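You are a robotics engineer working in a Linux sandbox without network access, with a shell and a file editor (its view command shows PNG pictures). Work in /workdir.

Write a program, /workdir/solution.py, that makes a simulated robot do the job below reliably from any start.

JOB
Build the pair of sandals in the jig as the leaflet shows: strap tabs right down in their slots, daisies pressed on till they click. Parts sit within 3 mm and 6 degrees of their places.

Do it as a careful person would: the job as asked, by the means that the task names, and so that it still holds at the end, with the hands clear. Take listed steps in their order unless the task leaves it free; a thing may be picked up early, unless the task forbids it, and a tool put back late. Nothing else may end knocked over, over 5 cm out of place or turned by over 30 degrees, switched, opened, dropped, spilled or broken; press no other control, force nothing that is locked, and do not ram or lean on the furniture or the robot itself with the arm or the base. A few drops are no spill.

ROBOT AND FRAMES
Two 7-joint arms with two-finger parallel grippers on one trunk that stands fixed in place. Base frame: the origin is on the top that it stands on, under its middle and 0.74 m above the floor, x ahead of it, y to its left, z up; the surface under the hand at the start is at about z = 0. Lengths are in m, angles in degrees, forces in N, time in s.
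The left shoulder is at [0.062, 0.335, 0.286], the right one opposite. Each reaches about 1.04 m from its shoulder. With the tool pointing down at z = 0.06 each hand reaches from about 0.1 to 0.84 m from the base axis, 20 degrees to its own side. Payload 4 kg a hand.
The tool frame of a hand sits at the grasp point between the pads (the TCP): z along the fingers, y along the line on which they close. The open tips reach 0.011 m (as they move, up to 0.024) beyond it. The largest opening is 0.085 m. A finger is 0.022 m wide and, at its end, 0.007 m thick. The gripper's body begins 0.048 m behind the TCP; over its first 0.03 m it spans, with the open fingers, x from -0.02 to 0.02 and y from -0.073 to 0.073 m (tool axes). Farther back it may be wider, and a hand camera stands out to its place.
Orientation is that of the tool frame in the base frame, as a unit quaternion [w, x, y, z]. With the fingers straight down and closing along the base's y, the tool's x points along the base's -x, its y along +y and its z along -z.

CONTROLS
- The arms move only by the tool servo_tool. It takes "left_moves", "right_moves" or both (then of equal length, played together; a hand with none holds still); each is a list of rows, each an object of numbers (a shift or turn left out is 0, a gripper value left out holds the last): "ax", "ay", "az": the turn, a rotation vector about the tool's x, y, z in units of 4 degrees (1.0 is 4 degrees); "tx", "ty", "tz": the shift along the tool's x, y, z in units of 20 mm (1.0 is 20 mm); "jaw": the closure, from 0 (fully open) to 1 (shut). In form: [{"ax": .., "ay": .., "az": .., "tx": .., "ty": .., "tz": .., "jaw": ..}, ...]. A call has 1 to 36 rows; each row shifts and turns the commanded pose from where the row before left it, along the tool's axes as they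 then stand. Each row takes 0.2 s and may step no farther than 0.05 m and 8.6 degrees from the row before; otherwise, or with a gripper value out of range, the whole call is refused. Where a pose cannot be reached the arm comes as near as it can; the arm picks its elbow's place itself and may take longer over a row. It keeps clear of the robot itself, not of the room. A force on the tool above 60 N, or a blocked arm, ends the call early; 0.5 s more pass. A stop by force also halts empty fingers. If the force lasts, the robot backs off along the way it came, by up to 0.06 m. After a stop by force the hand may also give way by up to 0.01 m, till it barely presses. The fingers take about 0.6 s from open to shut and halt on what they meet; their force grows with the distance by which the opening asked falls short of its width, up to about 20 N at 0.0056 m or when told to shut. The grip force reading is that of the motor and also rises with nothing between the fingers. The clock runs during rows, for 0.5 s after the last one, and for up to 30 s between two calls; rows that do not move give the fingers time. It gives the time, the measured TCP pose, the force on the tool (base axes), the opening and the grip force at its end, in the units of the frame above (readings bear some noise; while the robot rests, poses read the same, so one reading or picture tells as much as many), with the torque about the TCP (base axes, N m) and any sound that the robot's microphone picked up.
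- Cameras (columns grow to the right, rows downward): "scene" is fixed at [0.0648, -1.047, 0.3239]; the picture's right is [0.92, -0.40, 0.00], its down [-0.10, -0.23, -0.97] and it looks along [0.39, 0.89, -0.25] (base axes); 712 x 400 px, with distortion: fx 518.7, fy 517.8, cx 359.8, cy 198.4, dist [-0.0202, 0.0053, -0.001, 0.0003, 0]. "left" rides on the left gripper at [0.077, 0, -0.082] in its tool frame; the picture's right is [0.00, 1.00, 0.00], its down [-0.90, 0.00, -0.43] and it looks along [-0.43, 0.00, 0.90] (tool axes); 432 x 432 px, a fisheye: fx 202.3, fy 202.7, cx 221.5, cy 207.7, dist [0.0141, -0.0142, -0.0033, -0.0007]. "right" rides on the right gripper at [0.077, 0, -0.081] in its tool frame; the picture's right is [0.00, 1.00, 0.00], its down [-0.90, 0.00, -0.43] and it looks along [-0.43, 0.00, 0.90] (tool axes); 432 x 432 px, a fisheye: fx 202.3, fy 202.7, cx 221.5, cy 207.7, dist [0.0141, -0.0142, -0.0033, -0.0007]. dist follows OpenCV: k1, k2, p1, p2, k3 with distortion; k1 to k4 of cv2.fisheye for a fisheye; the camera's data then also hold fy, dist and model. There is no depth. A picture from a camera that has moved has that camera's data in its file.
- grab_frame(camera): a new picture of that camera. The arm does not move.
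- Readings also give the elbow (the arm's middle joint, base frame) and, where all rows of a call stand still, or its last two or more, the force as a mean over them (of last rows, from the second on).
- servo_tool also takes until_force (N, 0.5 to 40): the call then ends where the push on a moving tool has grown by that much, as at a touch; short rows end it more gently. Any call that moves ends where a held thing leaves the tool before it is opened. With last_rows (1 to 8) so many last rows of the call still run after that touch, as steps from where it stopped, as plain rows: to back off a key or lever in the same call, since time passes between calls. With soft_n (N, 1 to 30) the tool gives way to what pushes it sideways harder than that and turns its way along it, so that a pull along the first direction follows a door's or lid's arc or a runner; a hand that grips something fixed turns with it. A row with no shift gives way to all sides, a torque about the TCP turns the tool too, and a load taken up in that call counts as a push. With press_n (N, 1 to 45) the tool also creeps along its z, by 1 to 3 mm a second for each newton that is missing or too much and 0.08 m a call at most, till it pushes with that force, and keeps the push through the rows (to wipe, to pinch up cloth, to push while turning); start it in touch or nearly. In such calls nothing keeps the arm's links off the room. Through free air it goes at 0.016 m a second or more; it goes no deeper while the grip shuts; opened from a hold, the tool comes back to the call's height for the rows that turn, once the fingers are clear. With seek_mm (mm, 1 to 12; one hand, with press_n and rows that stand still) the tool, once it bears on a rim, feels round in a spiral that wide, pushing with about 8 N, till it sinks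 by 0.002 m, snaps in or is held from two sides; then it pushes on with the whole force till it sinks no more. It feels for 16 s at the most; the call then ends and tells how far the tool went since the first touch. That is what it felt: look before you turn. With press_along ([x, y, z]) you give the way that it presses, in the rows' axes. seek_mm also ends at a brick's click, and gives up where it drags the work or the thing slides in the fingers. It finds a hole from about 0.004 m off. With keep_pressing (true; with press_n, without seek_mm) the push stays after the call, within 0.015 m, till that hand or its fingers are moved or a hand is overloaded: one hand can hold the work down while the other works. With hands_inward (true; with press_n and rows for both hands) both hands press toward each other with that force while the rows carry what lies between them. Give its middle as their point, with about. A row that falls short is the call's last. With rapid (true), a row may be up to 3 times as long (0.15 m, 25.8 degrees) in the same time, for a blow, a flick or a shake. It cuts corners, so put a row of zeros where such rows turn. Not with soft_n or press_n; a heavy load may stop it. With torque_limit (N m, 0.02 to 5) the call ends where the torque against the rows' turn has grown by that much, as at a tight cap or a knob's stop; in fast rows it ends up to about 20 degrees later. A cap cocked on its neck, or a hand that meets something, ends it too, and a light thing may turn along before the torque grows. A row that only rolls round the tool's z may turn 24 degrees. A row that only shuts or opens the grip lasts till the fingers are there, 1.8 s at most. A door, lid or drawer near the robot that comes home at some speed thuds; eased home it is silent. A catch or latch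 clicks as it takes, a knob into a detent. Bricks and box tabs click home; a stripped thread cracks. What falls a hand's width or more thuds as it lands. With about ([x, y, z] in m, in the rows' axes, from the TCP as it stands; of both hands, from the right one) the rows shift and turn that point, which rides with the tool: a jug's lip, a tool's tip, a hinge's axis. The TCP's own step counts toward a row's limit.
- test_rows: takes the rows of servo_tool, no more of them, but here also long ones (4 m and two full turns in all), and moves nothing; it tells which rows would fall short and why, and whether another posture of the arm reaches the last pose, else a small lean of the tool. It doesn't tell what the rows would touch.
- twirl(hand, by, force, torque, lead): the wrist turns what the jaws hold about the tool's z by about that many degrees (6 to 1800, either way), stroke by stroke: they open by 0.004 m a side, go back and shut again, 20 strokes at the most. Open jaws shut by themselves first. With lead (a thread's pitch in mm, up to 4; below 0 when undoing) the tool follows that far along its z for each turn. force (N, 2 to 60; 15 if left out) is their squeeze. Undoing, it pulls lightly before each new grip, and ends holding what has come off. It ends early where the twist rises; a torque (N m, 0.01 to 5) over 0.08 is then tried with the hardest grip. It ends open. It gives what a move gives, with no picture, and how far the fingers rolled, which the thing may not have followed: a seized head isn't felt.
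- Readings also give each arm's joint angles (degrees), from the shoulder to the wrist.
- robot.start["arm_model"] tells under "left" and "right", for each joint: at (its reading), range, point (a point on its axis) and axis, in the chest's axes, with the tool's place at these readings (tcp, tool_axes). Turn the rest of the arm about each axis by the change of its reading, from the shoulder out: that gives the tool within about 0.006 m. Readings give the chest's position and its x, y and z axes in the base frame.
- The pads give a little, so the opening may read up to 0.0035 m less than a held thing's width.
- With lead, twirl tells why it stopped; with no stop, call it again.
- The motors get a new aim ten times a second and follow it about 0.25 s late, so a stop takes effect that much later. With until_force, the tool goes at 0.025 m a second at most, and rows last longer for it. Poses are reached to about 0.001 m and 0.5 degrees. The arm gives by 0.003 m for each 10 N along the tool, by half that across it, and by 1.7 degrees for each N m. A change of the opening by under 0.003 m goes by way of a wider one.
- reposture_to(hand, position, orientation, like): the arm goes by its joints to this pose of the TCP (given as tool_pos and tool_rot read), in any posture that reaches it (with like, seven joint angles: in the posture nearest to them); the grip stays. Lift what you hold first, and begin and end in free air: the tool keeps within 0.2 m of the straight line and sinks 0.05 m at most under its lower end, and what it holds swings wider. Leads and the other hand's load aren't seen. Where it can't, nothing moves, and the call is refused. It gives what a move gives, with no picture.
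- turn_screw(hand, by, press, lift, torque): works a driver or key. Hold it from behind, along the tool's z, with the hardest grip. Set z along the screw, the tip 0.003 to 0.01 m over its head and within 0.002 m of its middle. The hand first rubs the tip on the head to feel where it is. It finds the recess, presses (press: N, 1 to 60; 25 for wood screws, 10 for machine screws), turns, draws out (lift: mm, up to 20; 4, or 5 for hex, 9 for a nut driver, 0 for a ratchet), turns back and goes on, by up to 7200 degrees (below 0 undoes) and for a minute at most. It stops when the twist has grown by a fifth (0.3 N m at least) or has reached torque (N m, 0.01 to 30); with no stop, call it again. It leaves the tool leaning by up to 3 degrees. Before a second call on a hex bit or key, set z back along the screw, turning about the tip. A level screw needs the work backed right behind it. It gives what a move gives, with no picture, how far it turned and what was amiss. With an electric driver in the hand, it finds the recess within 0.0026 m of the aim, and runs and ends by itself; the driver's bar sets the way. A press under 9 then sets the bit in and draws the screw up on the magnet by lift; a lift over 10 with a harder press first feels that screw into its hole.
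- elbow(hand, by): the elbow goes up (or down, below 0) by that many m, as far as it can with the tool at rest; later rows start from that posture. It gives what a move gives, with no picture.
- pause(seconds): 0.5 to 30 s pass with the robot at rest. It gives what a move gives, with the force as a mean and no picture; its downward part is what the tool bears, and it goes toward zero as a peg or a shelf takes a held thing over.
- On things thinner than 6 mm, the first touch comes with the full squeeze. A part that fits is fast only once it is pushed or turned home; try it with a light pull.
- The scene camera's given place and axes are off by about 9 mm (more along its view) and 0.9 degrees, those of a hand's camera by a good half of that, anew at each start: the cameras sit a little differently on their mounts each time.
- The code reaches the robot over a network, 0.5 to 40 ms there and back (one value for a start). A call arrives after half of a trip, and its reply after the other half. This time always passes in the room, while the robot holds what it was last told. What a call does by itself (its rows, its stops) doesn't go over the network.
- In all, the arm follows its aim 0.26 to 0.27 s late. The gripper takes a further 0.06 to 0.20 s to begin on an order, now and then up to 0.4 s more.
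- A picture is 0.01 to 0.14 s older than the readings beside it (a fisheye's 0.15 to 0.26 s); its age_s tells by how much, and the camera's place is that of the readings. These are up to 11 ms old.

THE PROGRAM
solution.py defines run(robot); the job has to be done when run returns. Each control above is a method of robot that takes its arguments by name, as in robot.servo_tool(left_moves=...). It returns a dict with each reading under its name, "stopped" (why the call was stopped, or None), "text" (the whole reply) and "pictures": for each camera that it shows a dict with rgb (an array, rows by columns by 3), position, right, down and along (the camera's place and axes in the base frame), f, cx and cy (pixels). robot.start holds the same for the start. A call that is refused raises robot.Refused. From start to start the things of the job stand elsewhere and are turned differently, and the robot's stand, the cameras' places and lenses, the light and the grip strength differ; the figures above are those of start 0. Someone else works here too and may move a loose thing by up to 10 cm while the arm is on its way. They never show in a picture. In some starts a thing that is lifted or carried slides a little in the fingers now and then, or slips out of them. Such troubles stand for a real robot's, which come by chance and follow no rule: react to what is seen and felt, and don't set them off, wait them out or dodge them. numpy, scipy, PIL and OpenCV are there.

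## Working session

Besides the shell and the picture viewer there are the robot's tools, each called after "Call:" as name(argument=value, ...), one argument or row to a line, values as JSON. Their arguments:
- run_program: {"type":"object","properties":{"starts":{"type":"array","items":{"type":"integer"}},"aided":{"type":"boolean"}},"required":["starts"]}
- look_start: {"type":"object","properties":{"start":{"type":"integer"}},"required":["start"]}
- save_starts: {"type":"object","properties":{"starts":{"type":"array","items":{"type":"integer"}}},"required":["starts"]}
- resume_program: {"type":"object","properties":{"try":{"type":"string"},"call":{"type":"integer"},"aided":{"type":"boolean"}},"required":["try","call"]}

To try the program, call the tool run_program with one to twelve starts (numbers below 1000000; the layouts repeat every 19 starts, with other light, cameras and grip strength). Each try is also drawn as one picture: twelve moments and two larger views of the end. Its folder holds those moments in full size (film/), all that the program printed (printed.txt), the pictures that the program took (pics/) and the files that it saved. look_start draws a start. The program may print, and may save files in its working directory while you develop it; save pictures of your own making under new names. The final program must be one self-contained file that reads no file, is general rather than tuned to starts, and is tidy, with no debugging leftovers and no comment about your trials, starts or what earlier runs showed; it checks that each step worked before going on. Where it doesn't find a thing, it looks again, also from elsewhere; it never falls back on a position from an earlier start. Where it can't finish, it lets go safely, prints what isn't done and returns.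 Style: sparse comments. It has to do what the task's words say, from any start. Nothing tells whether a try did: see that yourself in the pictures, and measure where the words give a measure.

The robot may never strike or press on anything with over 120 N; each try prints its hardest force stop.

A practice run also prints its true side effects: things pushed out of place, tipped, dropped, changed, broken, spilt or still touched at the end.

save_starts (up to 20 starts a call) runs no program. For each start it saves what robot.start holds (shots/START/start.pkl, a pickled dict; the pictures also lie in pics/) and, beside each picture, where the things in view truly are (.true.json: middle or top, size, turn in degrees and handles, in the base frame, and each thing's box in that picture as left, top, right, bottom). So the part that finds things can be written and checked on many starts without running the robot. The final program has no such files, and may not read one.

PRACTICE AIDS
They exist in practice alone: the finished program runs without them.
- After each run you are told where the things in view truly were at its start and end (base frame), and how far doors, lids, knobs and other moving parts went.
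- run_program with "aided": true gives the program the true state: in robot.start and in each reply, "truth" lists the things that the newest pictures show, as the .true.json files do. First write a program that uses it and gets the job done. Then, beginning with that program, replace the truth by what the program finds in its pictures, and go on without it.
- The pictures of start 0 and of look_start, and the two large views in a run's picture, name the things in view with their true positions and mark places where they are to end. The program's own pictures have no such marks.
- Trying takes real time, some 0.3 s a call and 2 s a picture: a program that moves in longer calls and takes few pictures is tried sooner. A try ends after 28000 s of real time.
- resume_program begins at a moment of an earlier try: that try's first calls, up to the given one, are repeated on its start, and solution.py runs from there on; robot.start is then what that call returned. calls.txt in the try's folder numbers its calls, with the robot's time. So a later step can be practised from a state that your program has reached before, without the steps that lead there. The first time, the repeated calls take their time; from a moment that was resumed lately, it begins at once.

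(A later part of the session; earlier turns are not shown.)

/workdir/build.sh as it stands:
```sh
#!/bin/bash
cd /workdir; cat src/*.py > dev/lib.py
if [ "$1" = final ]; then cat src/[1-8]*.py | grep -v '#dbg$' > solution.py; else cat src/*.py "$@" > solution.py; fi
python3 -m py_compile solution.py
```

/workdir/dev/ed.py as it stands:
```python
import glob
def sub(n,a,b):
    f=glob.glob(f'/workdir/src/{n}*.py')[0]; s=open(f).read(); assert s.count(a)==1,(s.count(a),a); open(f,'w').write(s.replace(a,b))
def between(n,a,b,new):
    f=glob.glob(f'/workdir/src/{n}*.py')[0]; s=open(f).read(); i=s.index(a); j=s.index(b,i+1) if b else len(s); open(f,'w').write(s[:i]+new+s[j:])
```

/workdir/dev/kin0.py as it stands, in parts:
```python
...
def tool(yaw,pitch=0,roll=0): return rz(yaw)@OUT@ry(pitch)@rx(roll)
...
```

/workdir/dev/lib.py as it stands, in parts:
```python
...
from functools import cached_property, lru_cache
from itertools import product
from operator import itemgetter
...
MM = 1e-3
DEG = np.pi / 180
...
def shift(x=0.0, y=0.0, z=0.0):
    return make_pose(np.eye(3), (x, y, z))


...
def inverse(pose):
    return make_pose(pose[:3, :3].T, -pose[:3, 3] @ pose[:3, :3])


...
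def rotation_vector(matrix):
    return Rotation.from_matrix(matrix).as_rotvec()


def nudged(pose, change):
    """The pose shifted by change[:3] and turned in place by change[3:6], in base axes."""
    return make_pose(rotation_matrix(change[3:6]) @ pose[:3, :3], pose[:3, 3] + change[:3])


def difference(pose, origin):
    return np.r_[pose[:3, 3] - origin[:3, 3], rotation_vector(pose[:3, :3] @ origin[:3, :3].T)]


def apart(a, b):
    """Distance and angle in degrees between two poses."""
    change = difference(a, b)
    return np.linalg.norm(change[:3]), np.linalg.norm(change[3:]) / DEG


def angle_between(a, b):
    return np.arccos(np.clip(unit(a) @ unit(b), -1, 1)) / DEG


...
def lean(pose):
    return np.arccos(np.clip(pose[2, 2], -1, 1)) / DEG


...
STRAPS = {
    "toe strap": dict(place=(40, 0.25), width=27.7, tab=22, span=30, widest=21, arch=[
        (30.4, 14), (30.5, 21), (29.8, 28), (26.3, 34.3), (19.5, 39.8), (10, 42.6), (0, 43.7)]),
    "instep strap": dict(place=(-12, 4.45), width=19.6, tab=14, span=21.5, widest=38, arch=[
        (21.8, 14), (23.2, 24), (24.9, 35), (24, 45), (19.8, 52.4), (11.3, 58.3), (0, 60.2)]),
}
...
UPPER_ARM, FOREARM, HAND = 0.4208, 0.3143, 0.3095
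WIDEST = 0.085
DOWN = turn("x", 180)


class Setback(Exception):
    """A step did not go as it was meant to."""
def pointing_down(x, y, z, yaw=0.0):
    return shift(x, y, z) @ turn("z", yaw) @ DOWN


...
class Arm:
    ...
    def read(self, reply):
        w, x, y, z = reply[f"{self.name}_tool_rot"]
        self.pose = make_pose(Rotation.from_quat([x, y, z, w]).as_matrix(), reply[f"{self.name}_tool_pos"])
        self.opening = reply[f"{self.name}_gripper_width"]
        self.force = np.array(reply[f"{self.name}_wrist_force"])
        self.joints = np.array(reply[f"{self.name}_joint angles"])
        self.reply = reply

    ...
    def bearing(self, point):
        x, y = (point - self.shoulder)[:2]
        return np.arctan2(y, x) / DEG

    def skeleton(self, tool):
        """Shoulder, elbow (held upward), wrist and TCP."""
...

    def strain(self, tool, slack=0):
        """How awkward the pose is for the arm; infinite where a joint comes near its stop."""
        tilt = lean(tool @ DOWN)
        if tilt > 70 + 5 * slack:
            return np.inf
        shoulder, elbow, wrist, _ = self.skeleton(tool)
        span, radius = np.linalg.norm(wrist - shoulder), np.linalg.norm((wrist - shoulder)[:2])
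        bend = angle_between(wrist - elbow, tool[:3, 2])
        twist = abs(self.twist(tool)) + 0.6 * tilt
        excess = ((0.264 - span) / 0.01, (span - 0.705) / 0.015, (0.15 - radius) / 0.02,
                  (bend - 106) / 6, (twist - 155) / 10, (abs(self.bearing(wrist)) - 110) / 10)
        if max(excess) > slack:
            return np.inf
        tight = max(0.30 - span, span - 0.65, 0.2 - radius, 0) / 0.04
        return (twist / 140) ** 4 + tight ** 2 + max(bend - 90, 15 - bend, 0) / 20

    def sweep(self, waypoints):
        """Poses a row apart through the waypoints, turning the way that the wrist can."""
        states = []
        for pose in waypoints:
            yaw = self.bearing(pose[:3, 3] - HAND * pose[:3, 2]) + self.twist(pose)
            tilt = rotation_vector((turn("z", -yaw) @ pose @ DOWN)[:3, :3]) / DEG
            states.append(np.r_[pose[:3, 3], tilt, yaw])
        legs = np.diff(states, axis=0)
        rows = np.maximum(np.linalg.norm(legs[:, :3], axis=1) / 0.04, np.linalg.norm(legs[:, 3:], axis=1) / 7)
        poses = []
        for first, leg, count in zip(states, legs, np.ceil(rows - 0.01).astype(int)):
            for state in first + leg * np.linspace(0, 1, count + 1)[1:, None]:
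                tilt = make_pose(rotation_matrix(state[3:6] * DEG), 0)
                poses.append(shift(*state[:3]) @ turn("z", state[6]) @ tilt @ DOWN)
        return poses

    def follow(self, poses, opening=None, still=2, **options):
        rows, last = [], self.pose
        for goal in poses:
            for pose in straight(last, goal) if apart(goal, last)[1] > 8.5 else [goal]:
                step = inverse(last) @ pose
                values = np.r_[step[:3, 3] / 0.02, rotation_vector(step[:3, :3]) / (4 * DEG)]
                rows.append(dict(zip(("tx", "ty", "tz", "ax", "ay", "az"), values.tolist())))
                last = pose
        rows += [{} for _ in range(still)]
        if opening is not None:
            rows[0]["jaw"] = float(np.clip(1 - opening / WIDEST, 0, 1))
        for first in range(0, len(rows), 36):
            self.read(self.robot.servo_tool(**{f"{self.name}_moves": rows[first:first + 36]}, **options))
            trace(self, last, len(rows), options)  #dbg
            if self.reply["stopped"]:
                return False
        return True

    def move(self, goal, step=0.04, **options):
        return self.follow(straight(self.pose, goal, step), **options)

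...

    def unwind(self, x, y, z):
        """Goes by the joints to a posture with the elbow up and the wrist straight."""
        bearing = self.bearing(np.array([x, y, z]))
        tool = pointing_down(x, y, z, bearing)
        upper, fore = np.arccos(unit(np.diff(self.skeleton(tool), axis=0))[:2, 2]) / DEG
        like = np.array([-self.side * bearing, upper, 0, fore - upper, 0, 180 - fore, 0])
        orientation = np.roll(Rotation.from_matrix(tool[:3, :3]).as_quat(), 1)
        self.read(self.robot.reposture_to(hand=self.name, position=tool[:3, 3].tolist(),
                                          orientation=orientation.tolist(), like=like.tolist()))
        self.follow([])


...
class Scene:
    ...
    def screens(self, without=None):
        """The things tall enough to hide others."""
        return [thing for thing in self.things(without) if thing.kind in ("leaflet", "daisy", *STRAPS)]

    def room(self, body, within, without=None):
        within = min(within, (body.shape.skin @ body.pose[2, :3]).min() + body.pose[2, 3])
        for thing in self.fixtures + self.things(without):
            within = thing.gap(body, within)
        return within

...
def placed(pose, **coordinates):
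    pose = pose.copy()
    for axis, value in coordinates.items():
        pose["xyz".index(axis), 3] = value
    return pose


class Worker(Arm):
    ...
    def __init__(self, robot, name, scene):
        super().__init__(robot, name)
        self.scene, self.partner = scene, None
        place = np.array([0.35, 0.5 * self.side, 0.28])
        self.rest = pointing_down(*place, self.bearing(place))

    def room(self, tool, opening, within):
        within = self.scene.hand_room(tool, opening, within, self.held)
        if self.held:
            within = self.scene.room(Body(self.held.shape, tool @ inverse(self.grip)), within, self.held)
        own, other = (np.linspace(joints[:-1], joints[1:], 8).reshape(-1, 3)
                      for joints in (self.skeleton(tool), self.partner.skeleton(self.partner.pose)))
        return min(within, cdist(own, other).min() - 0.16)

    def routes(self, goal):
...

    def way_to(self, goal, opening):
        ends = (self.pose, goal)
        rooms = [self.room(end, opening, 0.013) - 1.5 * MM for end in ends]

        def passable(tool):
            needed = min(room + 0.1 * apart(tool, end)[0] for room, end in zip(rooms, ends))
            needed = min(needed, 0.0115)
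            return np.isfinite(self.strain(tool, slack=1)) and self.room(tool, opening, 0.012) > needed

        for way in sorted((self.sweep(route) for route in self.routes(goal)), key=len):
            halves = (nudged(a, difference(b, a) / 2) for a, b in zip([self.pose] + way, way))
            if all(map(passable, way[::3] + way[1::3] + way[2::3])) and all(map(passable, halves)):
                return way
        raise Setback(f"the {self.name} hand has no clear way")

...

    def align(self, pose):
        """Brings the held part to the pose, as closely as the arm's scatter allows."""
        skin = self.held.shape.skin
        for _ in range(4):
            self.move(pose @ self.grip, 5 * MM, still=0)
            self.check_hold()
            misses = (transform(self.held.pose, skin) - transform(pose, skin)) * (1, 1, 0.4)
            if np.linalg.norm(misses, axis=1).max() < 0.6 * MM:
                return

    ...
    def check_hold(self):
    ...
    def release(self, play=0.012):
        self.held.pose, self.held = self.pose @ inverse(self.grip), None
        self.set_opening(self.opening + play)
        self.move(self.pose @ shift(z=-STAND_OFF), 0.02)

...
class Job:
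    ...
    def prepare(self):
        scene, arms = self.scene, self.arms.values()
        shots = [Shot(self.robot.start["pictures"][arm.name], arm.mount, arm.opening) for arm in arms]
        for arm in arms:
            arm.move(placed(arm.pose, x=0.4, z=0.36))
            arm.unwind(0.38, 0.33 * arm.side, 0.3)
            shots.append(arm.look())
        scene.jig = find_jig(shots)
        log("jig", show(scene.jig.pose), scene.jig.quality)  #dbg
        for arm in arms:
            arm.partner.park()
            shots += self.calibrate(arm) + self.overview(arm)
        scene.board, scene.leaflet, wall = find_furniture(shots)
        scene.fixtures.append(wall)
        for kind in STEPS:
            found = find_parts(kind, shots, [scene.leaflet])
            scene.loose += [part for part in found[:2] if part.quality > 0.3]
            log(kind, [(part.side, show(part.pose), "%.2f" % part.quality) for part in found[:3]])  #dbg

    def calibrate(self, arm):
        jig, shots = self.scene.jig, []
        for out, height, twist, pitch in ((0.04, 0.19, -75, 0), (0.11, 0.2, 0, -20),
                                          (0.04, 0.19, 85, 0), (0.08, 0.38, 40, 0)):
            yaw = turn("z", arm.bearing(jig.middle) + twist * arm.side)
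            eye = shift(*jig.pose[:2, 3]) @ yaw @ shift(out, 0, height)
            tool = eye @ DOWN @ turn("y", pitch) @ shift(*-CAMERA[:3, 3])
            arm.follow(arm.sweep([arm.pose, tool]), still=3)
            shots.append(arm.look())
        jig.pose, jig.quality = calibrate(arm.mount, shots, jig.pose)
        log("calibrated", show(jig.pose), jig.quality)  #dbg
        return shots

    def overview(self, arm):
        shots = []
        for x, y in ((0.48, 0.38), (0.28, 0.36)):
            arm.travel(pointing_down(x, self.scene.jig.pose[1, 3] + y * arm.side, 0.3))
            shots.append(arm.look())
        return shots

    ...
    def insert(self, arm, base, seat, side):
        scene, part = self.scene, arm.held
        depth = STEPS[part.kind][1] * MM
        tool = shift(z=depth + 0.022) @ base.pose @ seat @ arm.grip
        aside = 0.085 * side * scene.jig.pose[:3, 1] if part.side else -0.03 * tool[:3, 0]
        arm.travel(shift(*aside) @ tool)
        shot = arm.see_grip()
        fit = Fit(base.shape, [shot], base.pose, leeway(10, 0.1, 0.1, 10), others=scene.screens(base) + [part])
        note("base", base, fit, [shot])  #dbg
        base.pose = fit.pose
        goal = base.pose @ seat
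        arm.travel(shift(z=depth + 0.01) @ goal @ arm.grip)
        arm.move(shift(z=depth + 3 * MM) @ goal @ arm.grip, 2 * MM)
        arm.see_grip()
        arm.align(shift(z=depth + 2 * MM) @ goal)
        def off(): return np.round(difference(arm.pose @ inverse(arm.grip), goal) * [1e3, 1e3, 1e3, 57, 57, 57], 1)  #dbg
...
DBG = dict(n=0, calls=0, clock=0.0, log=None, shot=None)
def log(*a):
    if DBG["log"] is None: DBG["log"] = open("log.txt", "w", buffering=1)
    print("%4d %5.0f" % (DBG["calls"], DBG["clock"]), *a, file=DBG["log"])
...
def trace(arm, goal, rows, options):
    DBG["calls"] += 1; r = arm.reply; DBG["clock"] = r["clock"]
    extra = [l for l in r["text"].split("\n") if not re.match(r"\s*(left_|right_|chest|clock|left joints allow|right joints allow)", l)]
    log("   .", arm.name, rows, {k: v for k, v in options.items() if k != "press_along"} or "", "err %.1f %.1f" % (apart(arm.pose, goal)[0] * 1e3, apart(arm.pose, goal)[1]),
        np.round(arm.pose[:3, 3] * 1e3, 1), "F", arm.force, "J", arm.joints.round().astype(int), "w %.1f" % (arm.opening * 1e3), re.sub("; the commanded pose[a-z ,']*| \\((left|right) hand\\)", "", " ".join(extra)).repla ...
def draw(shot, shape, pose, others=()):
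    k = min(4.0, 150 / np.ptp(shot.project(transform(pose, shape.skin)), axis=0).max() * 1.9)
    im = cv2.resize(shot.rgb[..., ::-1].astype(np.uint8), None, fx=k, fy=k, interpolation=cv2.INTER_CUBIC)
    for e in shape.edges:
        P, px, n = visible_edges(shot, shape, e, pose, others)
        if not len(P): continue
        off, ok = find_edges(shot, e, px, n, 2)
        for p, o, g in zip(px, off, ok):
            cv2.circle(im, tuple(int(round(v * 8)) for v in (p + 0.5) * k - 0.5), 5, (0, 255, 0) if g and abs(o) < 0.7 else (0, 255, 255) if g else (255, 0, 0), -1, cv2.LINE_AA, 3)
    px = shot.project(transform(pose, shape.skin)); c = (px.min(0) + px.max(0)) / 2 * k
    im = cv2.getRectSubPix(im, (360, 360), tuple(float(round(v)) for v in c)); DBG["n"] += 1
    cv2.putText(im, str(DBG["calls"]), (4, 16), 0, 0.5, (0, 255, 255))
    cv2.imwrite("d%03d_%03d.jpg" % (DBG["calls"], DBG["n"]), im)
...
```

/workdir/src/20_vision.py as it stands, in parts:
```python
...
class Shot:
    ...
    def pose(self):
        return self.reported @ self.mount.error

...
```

```bash
cd /workdir && ./L 011_start7 45 | grep -v -e hover -e width; tail -22 runs/011_start14/log.txt | head -12 | tr -s ' '
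```

```text
 45 118 grip [ 1.6 -0.2 0.9 -0. -0.4 -0.5] q 0.93
 45 118 base jig [339.6 -111.0 8.6] yaw 0.4 lean 0.0 d [ 0.2 -1. 0. -0. 0. 0.3] q 0.94
 48 121 grip [ 0.2 0.1 0.1 0.1 -0.2 0. ] q 0.90
 52 124 above [-0.3 -0.8 9.6 0.1 0.3 0.1]
 53 126 . left 7 {'until_force': 5} err 4.0 0.3 [311.1 -51.8 42.6] F [-0.9 0.9 0.2] w 56.7 stopped in row 6: touch
 53 126 down [ 1. -0.3 -0. -0.2 -0.2 0.1] [-0.9 0.9 0.2]
 54 128 pressed [ 1.1 -0.3 -0.5 -0.5 -0.2 0.1] [-1. 2.5 7.1]
 55 130 pressed [ 1.1 -0.2 -0.7 -0.8 -0.2 -0. ] [-2.3 4.1 13. ]
 56 131 pressed [ 1.1 -0.2 -0.8 -0.6 -0.3 -0. ] [-2.9 6.9 19.5]
 62 138 locate sole [338.2 -56.4 20.0] yaw 0.6 lean 1.8 d [-1.1 -0.8 -0.5 -1.8 -0. 0.2] q 0.90
 62 138 ===== sole -1
 67 148 locate sole [344.5 -294.5 8.4] yaw 0.2 lean 0.7 d [-0.1 0.2 -0. 0.1 -0.3 0.4] q 0.96
 67 148 grasp cost 0.8 tilt 10->10 open 75 0
 75 160 grip [-0.9 -0. 0.7 -0.2 -0. -0.3] q 0.95
 75 160 base jig [339.2 -110.2 8.5] yaw -0.1 lean 0.0 d [-0.5 0.9 -0. -0. -0. -0.5] q 0.47
 78 163 grip [ 0.1 0. 0. -0. -0.1 -0. ] q 0.93
 79 164 above [-0.1 -0.2 10.2 -0. 0.2 -0. ]
 80 166 . right 7 {'until_force': 5} err 3.4 0.4 [ 313.6 -168.8 44. ] F [-1.1 0.1 1.5] w 56.6 stopped in row 6: touch
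 80 166 down [-0.3 1. -0.6 0.3 -0.1 0.2] [-1.1 0.1 1.5]
 81 168 pressed [-0.2 0.9 -0.6 0.3 -0.1 0.2] [-1.3 -0.4 5. ]
 82 169 pressed [-0.2 1. -0.6 0.3 -0.1 0.2] [-2.9 -1. 11. ]
 83 171 pressed [-0. 1. -0.7 0.3 -0.2 0.2] [-4.2 -1.3 18.9]
 89 179 locate sole [340.4 -164.6 20.5] yaw -0.0 lean 1.2 d [ 1.3 1. -0.1 1.1 -0.3 0.1] q 0.89
 89 179 ===== cork 1
 93 188 . left 11 err 91.4 59.9 [324. 55.4 125.1] F [-0.3 -0.2 0.2] w 84.9 left hand out of reach, approached as far as the arm can: row 1 (row 1: joint 1 at its end (1 is at the shoulder); short by 0.011 m and 6.0 degre
 93 188 SETBACK the left hand did not get where it was sent
 97 191 . left 11 err 89.5 57.9 [321.9 56.8 123.9] F [-0.2 -0.7 0.1] w 84.9 left hand out of reach, approached as far as the arm can: row 1 (row 1: joint 1 at its end (1 is at the shoulder); short by 0.009 m and 5.0 degr
 97 191 SETBACK the left hand did not get where it was sent
 101 195 . left 11 err 91.5 60.2 [324.6 55.2 122.5] F [-0.5 0.4 -0.4] w 84.9 left hand out of reach, approached as far as the arm can: row 1 (row 1: joint 1 at its end (1 is at the shoulder); short by 0.012 m and 7.0 deg
 101 195 SETBACK the left hand did not get where it was sent
 105 199 . left 11 err 90.4 59.4 [323.3 55.5 123.2] F [0. 0.4 0.7] w 84.9 left hand out of reach, approached as far as the arm can: row 1 (row 1: joint 1 at its end (1 is at the shoulder); short by 0.01 m and 6.0 degrees
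 105 199 SETBACK the left hand did not get where it was sent
 109 202 . left 11 err 88.1 59.0 [320.7 56.7 122.7] F [0.7 0.7 0.1] w 84.9 left hand out of reach, approached as far as the arm can: row 1 (row 1: joint 1 at its end (1 is at the shoulder); short by 0.009 m and 6.0 degre
 109 202 SETBACK the left hand did not get where it was sent
 113 206 . left 11 err 87.7 56.8 [320. 57.9 122.5] F [0.5 0.7 0.4] w 84.9 left hand out of reach, approached as far as the arm can: row 1 (row 1: joint 1 at its end (1 is at the shoulder); short by 0.006 m and 3.0 degree
 113 206 SETBACK the left hand did not get where it was sent
 91 184 . right 11 err 0.6 0.5 [ 281.3 -162.3 130.2] F [-0.2 0.6 -0.2] J [ 41 13 4 132 -1 36 16] w 85.2 
 92 184 locate sole [340.2 -215.1 21.8] yaw -0.5 lean 0.5 d [ 0.8 0.3 0.2 0.4 -0.2 -0.2] q 0.89
 92 184 ===== cork 1
 93 188 . right 14 err 2.0 0.3 [ 351. -501.2 278.7] F [-0.3 -0.3 0.2] J [ 2 6 37 106 -4 69 6] w 85.2 
 94 192 . left 15 err 25.9 2.6 [354.9 45.3 132.6] F [-0.2 0. -0.4] J [176 -59 94 110 61 77 -86] w 85.4 left hand out of reach, approached as far as the arm can: row 13 (row 13: joint 1 at its end (1 is at the shoulder); short by 0.027 m and 3.0 degrees)
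 94 192 SETBACK the left hand did not get where it was sent
 95 193 . left 4 err 1.4 0.1 [355.4 45.9 203.6] F [ 0.3 0. -0.4] J [174 -53 87 104 54 84 -82] w 85.4 
 96 194 . left 5 err 53.4 1.9 [356.1 37.1 175.5] F [-0.5 0.4 0.7] J [175 -55 91 106 56 80 -82] w 85.4 left hand out of reach, approached as far as the arm can: row 2 (row 2: joint 1 at its end (1 is at the shoulder); short by 0.027 m and 1.0 degrees)
 96 194 SETBACK the left hand did not get where it was sent
 97 195 . left 4 err 1.0 0.0 [355.3 37.8 246. ] F [-0.3 -0.1 -0.3] J [174 -50 85 98 50 88 -78] w 85.4 
 98 196 . left 6 err 82.5 1.5 [357.4 31.9 206.4] F [ 0.3 -0.1 -0.2] J [175 -53 89 102 53 83 -80] w 85.4 left hand out of reach, approached as far as the arm can: row 2 (row 2: joint 1 at its end (1 is at the shoulder); short by 0.021 m and 1.0 degrees)
 98 196 SETBACK the left hand did not get where it was sent
```

```bash
cd /workdir && for r in 011_start7 011_start14; do grep '\. left' runs/$r/log.txt | awk '$1>=33 && $1<=95' | tr -s ' ' | sed -E 's/F \[[^]]*\]//; s/\{.*\}//' | cut -c1-100 | awk 'NR<5||$1>55'; done
```

```text
 34 102 . left 11 err 3.3 0.3 [358.9 182.6 132. ]  J [ 35 18 12 122 -6 40 -22] w 85.2 
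 36 105 . left 11 err 2.8 0.4 [284.8 131.4 116. ]  J [ 37 18 -6 129 4 34 12] w 85.2 
 38 108 . left 11 err 1.5 0.2 [317.8 183. 99.5]  J [ 36 20 9 131 -8 30 -23] w 75.3 
 40 111 . left 4  err 1.6 0.4 [317.9 183.7 40.8]  J [ 33 29 6 134 -12 16 -20] w 75.3 
 56 131 . left 6  err 0.2 0.3 [311.2 -51.5 41.7]  J [ 65 40 12 105 -13 35 -47] w 56.7 
 57 133 . left 2 err 0.4 0.2 [310.9 -51.3 41.7]  J [ 65 40 12 105 -13 35 -47] w 69.0 
 58 135 . left 6 err 9.5 0.5 [310.7 -51.6 102.3]  J [ 67 34 14 102 -11 44 -49] w 69.0 
 59 136 . left 4 err 1.8 0.2 [352.2 -53.7 141. ]  J [ 63 34 16 94 -11 54 -49] w 84.9 
 61 138 . left 8 err 2.0 0.4 [ 278.6 -112.5 123.5]  J [ 94 31 26 113 14 23 -61] w 84.9 
 63 143 . left 18 err 0.8 0.2 [350.2 500.7 280.2]  J [ 82 -18 97 107 19 71 -21] w 84.9 
 91 187 . left 14 err 3.7 0.6 [326.5 54.8 125. ]  J [175 -54 97 116 59 70 -86] w 84.9 
 93 188 . left 11 err 91.4 59.9 [324. 55.4 125.1]  J [175 -56 94 116 61 72 -88] w 84.9 left hand out
 94 189 . left 4 err 1.8 0.1 [323. 55.4 193.6]  J [172 -51 88 110 52 79 -83] w 84.9 
 95 190 . left 4 err 2.4 0.1 [324. 57.7 124.6]  J [175 -56 95 116 60 72 -88] w 84.9 
 34 103 . left 12 err 0.9 0.3 [357.9 128.1 130.1]  J [ 39 22 7 118 -4 41 -25] w 85.1 
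 36 106 . left 11 err 1.6 0.3 [278.6 91.1 117.4]  J [ 39 20 -10 125 7 36 11] w 85.1 
 38 109 . left 12 err 1.0 0.3 [316.7 136.5 100.4]  J [ 40 21 6 128 -8 30 -30] w 75.2 
 40 112 . left 4  err 2.4 0.2 [317.4 135.8 40.4]  J [ 38 30 4 131 -10 17 -28] w 75.2 
 56 133 . left 6  err 0.2 0.3 [ 310.1 -100.1 43.4]  J [ 66 43 11 98 -11 39 -52] w 56.3 
 57 135 . left 2 err 0.1 0.1 [ 310.2 -100.2 43.4]  J [ 66 43 11 98 -11 39 -52] w 68.3 
 58 137 . left 6 err 10.6 0.8 [308.5 -98.8 102.8]  J [ 68 37 12 95 -9 48 -54] w 68.3 
 59 138 . left 4 err 1.0 0.1 [ 353.3 -104. 143.2]  J [ 63 38 13 85 -9 58 -51] w 85.4 
 61 141 . left 8 err 1.2 0.5 [ 274.3 -158.5 125.2]  J [ 91 34 21 105 14 27 -60] w 85.4 
 63 146 . left 20 err 2.2 0.3 [348.4 501.2 279.2]  J [ 82 -15 102 107 15 70 -16] w 85.4 
 94 192 . left 15 err 25.9 2.6 [354.9 45.3 132.6]  J [176 -59 94 110 61 77 -86] w 85.4 left hand out
 95 193 . left 4 err 1.4 0.1 [355.4 45.9 203.6]  J [174 -53 87 104 54 84 -82] w 85.4 
```

```bash
cd /workdir && grep -rn -i 'test_rows' dev/*.py | head -3; grep -rh -A3 'would fall' runs/*/printed.txt | head -8 | cut -c1-400
```

```text
dev/e3.py:21:    print(robot.test_rows(right_moves=[{'tx':-20}]))
{'stopped': None, 'text': 'right hand would fall short: row 1 (row 1: joint 4 at its end (1 is at the shoulder); short by 0.04 m and 0.0 degrees; no clear posture reaches the last pose from here; it does with the tool turned by [15.0, 0.0, 0.0] degrees about the base axes)', 'right hand would fall short': 'row 1 (row 1: joint 4 at its end (1 is at the shoulder); short by 0.04 m and 0.0 degrees; no
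```

```bash
cd /workdir && python3 - <<'E'
import sys;sys.path.insert(0,'dev')
from ed import *
between('40','    def strain','    def sweep','''    def strain(self, tool, slack=0):
        """How awkward the pose is for the arm; infinite where a joint comes near its stop."""
        tilt = lean(tool @ DOWN)
        if tilt > 70 + 5 * slack:
            return np.inf
        shoulder, elbow, wrist, _ = self.skeleton(tool)
        span = np.linalg.norm(wrist - shoulder)
        forward = 90 - angle_between(elbow - shoulder, (wrist - shoulder) * (1, 1, 0))
        bend = angle_between(wrist - elbow, tool[:3, 2])
        twist = abs(self.twist(tool)) + 0.6 * tilt
        excess = ((0.264 - span) / 0.01, (span - 0.705) / 0.015, (10 - forward) / 3,
                  (bend - 106) / 6, (twist - 155) / 10, (abs(self.bearing(wrist)) - 110) / 10)
        if max(excess) > slack:
            return np.inf
        tight = max((0.3 - span) / 0.04, (span - 0.65) / 0.04, (16 - forward) / 6, 0)
        return (twist / 140) ** 4 + tight ** 2 + max(bend - 90, 15 - bend, 0) / 20

''')
between('40','    def follow','    def move','''    def rows(self, poses):
        steps = (inverse(a) @ b for a, b in zip([self.pose] + poses, poses))
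        values = (np.r_[step[:3, 3] / 0.02, rotation_vector(step[:3, :3]) / (4 * DEG)] for step in steps)
        return [dict(zip(("tx", "ty", "tz", "ax", "ay", "az"), row.tolist())) for row in values]

    def can_follow(self, poses):
        poses = poses[::-(1 + len(poses) // 37)][::-1] or [self.pose]
        reply = self.robot.test_rows(**{f"{self.name}_moves": self.rows(poses)})
        tested(reply)  #dbg
        return f"{self.name} hand would fall short" not in reply

    def follow(self, poses, opening=None, still=2, **options):
        rows = self.rows(poses) + [{} for _ in range(still)]
        if opening is not None:
            rows[0]["jaw"] = float(np.clip(1 - opening / WIDEST, 0, 1))
        last = poses[-1] if poses else self.pose  #dbg
        for first in range(0, len(rows), 36):
            self.read(self.robot.servo_tool(**{f"{self.name}_moves": rows[first:first + 36]}, **options))
            trace(self, last, len(rows), options)  #dbg
            if self.reply["stopped"]:
                return False
        return True

''')
sub('40','''    def unwind(self, x, y, z):''','''    def ease(self):
        """Takes the load off the hand without lifting it."""
        for _ in range(3):
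            if self.force[2] > 3:
                self.move(shift(z=(self.force[2] - 1.5) / STIFFNESS) @ self.pose, 5 * MM)

    def raise_elbow(self):
        self.read(self.robot.elbow(hand=self.name, by=0.2))
        trace(self, self.pose, "ELBOW", {})  #dbg

    def unwind(self, x, y, z):''')
sub('40','''like=like.tolist()))
''','''like=like.tolist()))
        trace(self, tool, "UNWIND", {})  #dbg
''')
sub('40','WIDEST = 0.085\n','WIDEST = 0.085\nSTIFFNESS = 2200\n')
sub('60','[0.35, 0.5 * self.side, 0.28]','[0.43, 0.52 * self.side, 0.2]')
between('60','    def way_to','    def align','''    def clear_ways(self, goal, opening):
        ends = (self.pose, goal)
        rooms = [self.room(end, opening, 0.013) - 1.5 * MM for end in ends]

        def passable(tool):
            needed = min(room + 0.1 * apart(tool, end)[0] for room, end in zip(rooms, ends))
            needed = min(needed, 0.0115)
            return np.isfinite(self.strain(tool, slack=1)) and self.room(tool, opening, 0.012) > needed

        for way in sorted((self.sweep(route) for route in self.routes(goal)), key=len):
            halves = (nudged(a, difference(b, a) / 2) for a, b in zip([self.pose] + way, way))
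            if all(map(passable, way[::3] + way[1::3] + way[2::3])) and all(map(passable, halves)):
                yield way

    def way_to(self, goal, opening):
        return next(filter(self.can_follow, islice(self.clear_ways(goal, opening), 4)), None)

    def travel(self, goal, opening=None):
        widest = max(self.opening, opening or 0)
        if abs(self.joints[2]) > 45:
            self.raise_elbow()
        way = self.way_to(goal, widest)
        if way is None:
            self.straighten()
            way = self.way_to(goal, widest)
        if way is None:
            raise Setback(f"the {self.name} hand has no clear way")
        arrived = self.follow(way, opening)
        self.check_hold()
        distance, angle = apart(self.pose, goal)
        if not arrived or distance > 0.015 or angle > 5:
            raise Setback(f"the {self.name} hand did not get where it was sent")

    def straighten(self):
        """Rises into free air and undoes what the joints have wound up."""
        self.move(placed(self.pose, z=max(self.pose[2, 3], 0.2)), until_force=10)
        y = np.clip(self.pose[1, 3], self.shoulder[1] - 0.35, self.shoulder[1] + 0.35)
        self.move(placed(self.pose, x=min(self.pose[0, 3], 0.42)))
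        self.unwind(0.42, y, 0.22)
        self.check_hold()

''')
sub('60','''        self.held.pose, self.held = self.pose @ inverse(self.grip), None
''','''        self.ease()
        self.held.pose, self.held = self.pose @ inverse(self.grip), None
''')
sub('10','import product','import islice, product')
sub('70','arm.unwind(0.38, 0.33 * arm.side, 0.3)','arm.unwind(0.45, 0.4 * arm.side, 0.3)')
sub('70','''        for x, y in ((0.48, 0.38), (0.28, 0.36)):
            arm.travel(pointing_down(x, self.scene.jig.pose[1, 3] + y * arm.side, 0.3))''','''        for x, y, z, yaw in ((0.42, 0.22, 0.25, 75), (0.52, 0.36, 0.31, 0), (0.42, 0.52, 0.25, -75)):
            arm.travel(pointing_down(x, self.scene.jig.pose[1, 3] + y * arm.side, z, yaw * arm.side))''')
sub('70','(0.08, 0.38, 40, 0)','(0.14, 0.35, 30, 0)')
sub('70','others=scene.screens(base) + [part])','others=[thing for thing in scene.built.values() if thing.pose[2, 3] > base.pose[2, 3] + 3 * MM or thing.kind in STRAPS and thing is not base] + [part])')
sub('90','def draw(','''def tested(reply):
    DBG["calls"] += 1
    if DBG["calls"] < 12 or len(reply) > DBG.setdefault("ok", len(reply)) or "hand would" in reply["text"]: log("TEST", reply["text"])
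def draw(''')
E
sed -i "s/grep -v -E '^ \*\[0-9\]+ +\[0-9\]+ +\\\\. .\* w/grep -v -E '^ *[0-9]+ +[0-9]+ +\\\\. [a-z]+ [0-9].* w/" L; cat L; ./build.sh
```

```text
#!/bin/bash
# L run [from to] : log without plain moves
awk -v a=${2:-0} -v b=${3:-9999} '$1>=a && $1<=b' /workdir/runs/$1*/log.txt | grep -v -E '^ *[0-9]+ +[0-9]+ +\. [a-z]+ [0-9].* w [0-9. -]*$' | sed -E 's/ J \[[^]]*\]//' | tr -s ' ' | cut -c1-${W:-220}
```

Call:
run_program(
  starts=[7,14],
)

```text
start 7: the program crashed; ended at 1073 s after 847 calls; force stops 0; side effects: none; picture: runs/012_start7/film.png
truly, at the start (base frame, m): sandal jig middle [0.336, -0.11, 0.019], turned -90.0 degrees; left rubber sole middle [0.344, 0.179, 0.023], turned -90.0 degrees; left cork platform middle [0.312, 0.059, 0.017], turned -91.0 degrees; left footbed middle [0.343, 0.342, 0.013], turned -67.0 degrees; toe strap middle [0.479, 0.285, 0.035], turned -95.0 degrees; instep strap middle [0.557, 0.147, 0.031], turned 107.0 degrees; right rubber sole middle [0.344, -0.294, 0.023], turned -90.0 degrees; right cork platform middle [0.267, -0.553, 0.017], turned 65.0 degrees; right footbed middle [0.246, -0.399, 0.014], turned -96.0 degrees; toe strap middle [0.557, -0.374, 0.026], turned -96.0 degrees; instep strap middle [0.47, -0.51, 0.04], turned 101.0 degrees; daisy middle [0.484, 0.003, 0.014], turned -155.0 degrees; daisy middle [0.434, -0.409, 0.014], turned -18.0 degrees; sandal leaflet middle [0.644, -0.11, 0.133], turned -90.0 degrees; sandal board middle [0.374, -0.11, 0.013], turned -90.0 degrees
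truly, at the end (base frame, m): sandal jig middle [0.336, -0.11, 0.019], turned -90.0 degrees; left rubber sole middle [0.339, -0.055, 0.035], turned -89.0 degrees; left cork platform middle [0.338, -0.054, 0.037], turned -89.0 degrees; left footbed middle [0.338, -0.054, 0.05], turned -89.0 degrees; toe strap middle [0.378, -0.052, 0.066], turned -89.0 degrees; instep strap middle [0.327, -0.051, 0.071], turned 91.0 degrees; right rubber sole middle [0.34, -0.166, 0.035], turned -91.0 degrees; right cork platform middle [0.339, -0.166, 0.037], turned -91.0 degrees; right footbed middle [0.339, -0.166, 0.05], turned -91.0 degrees; toe strap middle [0.379, -0.167, 0.066], turned -91.0 degrees; instep strap middle [0.327, -0.171, 0.071], turned 89.0 degrees; daisy middle [0.383, -0.111, 0.026], turned -137.0 degrees; daisy middle [0.434, -0.409, 0.014], turned -18.0 degrees
Traceback (most recent call last):
  File "solution.py", line 1523, in run
    job.mount(kind, side)
    ~~~~~~~~~^^^^^^^^^^^^
  File "solution.py", line 1514, in mount
    raise Setback("gave up")
<run_path>.Setback: gave up

start 14: the program crashed; ended at 1020 s after 761 calls; force stops 0; side effects: none; picture: runs/012_start14/film.png
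truly, at the start (base frame, m): sandal jig middle [0.336, -0.16, 0.019], turned -90.0 degrees; left rubber sole middle [0.344, 0.129, 0.023], turned -90.0 degrees; left cork platform middle [0.344, 0.024, 0.017], turned -90.0 degrees; left footbed middle [0.39, 0.325, 0.011], turned 140.0 degrees; toe strap middle [0.573, 0.129, 0.026], turned -140.0 degrees; instep strap middle [0.473, 0.046, 0.04], turned 67.0 degrees; right rubber sole middle [0.344, -0.344, 0.023], turned -90.0 degrees; right cork platform middle [0.289, -0.629, 0.016], turned -2.0 degrees; right footbed middle [0.344, -0.449, 0.014], turned -90.0 degrees; toe strap middle [0.509, -0.38, 0.037], turned -90.0 degrees; instep strap middle [0.602, -0.477, 0.031], turned -170.0 degrees; daisy middle [0.671, 0.178, 0.005], turned 114.0 degrees; daisy middle [0.598, -0.415, 0.005], turned -41.0 degrees; sandal leaflet middle [0.644, -0.16, 0.133], turned -90.0 degrees; sandal board middle [0.374, -0.16, 0.013], turned -90.0 degrees
truly, at the end (base frame, m): sandal jig middle [0.337, -0.16, 0.019], turned -90.0 degrees; left rubber sole middle [0.339, -0.105, 0.035], turned -89.0 degrees; left cork platform middle [0.338, -0.104, 0.037], turned -89.0 degrees; left footbed middle [0.338, -0.104, 0.05], turned -89.0 degrees; toe strap middle [0.378, -0.103, 0.066], turned -89.0 degrees; instep strap middle [0.327, -0.1, 0.071], turned 91.0 degrees; right rubber sole middle [0.34, -0.215, 0.035], turned -91.0 degrees; right cork platform middle [0.34, -0.216, 0.037], turned -91.0 degrees; right footbed middle [0.34, -0.216, 0.05], turned -91.0 degrees; toe strap middle [0.38, -0.216, 0.066], turned -91.0 degrees; instep strap middle [0.327, -0.221, 0.071], turned -91.0 degrees; daisy middle [0.383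, -0.162, 0.026], turned -168.0 degrees; daisy middle [0.598, -0.415, 0.005], turned -41.0 degrees; sandal leaflet middle [0.644, -0.16, 0.133], turned -90.0 degrees; sandal board middle [0.374, -0.16, 0.013], turned -90.0 degrees
Traceback (most recent call last):
  File "solution.py", line 1523, in run
    job.mount(kind, side)
    ~~~~~~~~~^^^^^^^^^^^^
  File "solution.py", line 1514, in mount
    raise Setback("gave up")
<run_path>.Setback: gave up
```

```bash
cd /workdir && ls src dev runs && wc -l src/*.py && cat L
```

```text
dev:
base0.py
cal0.pkl
cal0.py
cal1.py
cal5.pkl
cals.pkl
e1.py
e2.py
e3.py
e4.py
ed.py
kin0.py
lib.py
sheet.py
tv.py
vis.py
x1.py

runs:
002_start1
003_start0
004_start0
005_start4
006_start4
007_start20
007_start24
007_start31
007_start36
008_start7
009_start7
010_start7
011_start14
011_start7
012_start14
012_start7

src:
10_geom.py
20_vision.py
30_find.py
40_arm.py
50_plan.py
60_work.py
70_task.py
90_dbg.py
  418 src/10_geom.py
  245 src/20_vision.py
  224 src/30_find.py
  153 src/40_arm.py
   97 src/50_plan.py
  226 src/60_work.py
  162 src/70_task.py
   39 src/90_dbg.py
 1564 total
#!/bin/bash
# L run [from to] : log without plain moves
awk -v a=${2:-0} -v b=${3:-9999} '$1>=a && $1<=b' /workdir/runs/$1*/log.txt | grep -v -E '^ *[0-9]+ +[0-9]+ +\. [a-z]+ [0-9].* w [0-9. -]*$' | sed -E 's/ J \[[^]]*\]//' | tr -s ' ' | cut -c1-${W:-220}
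```

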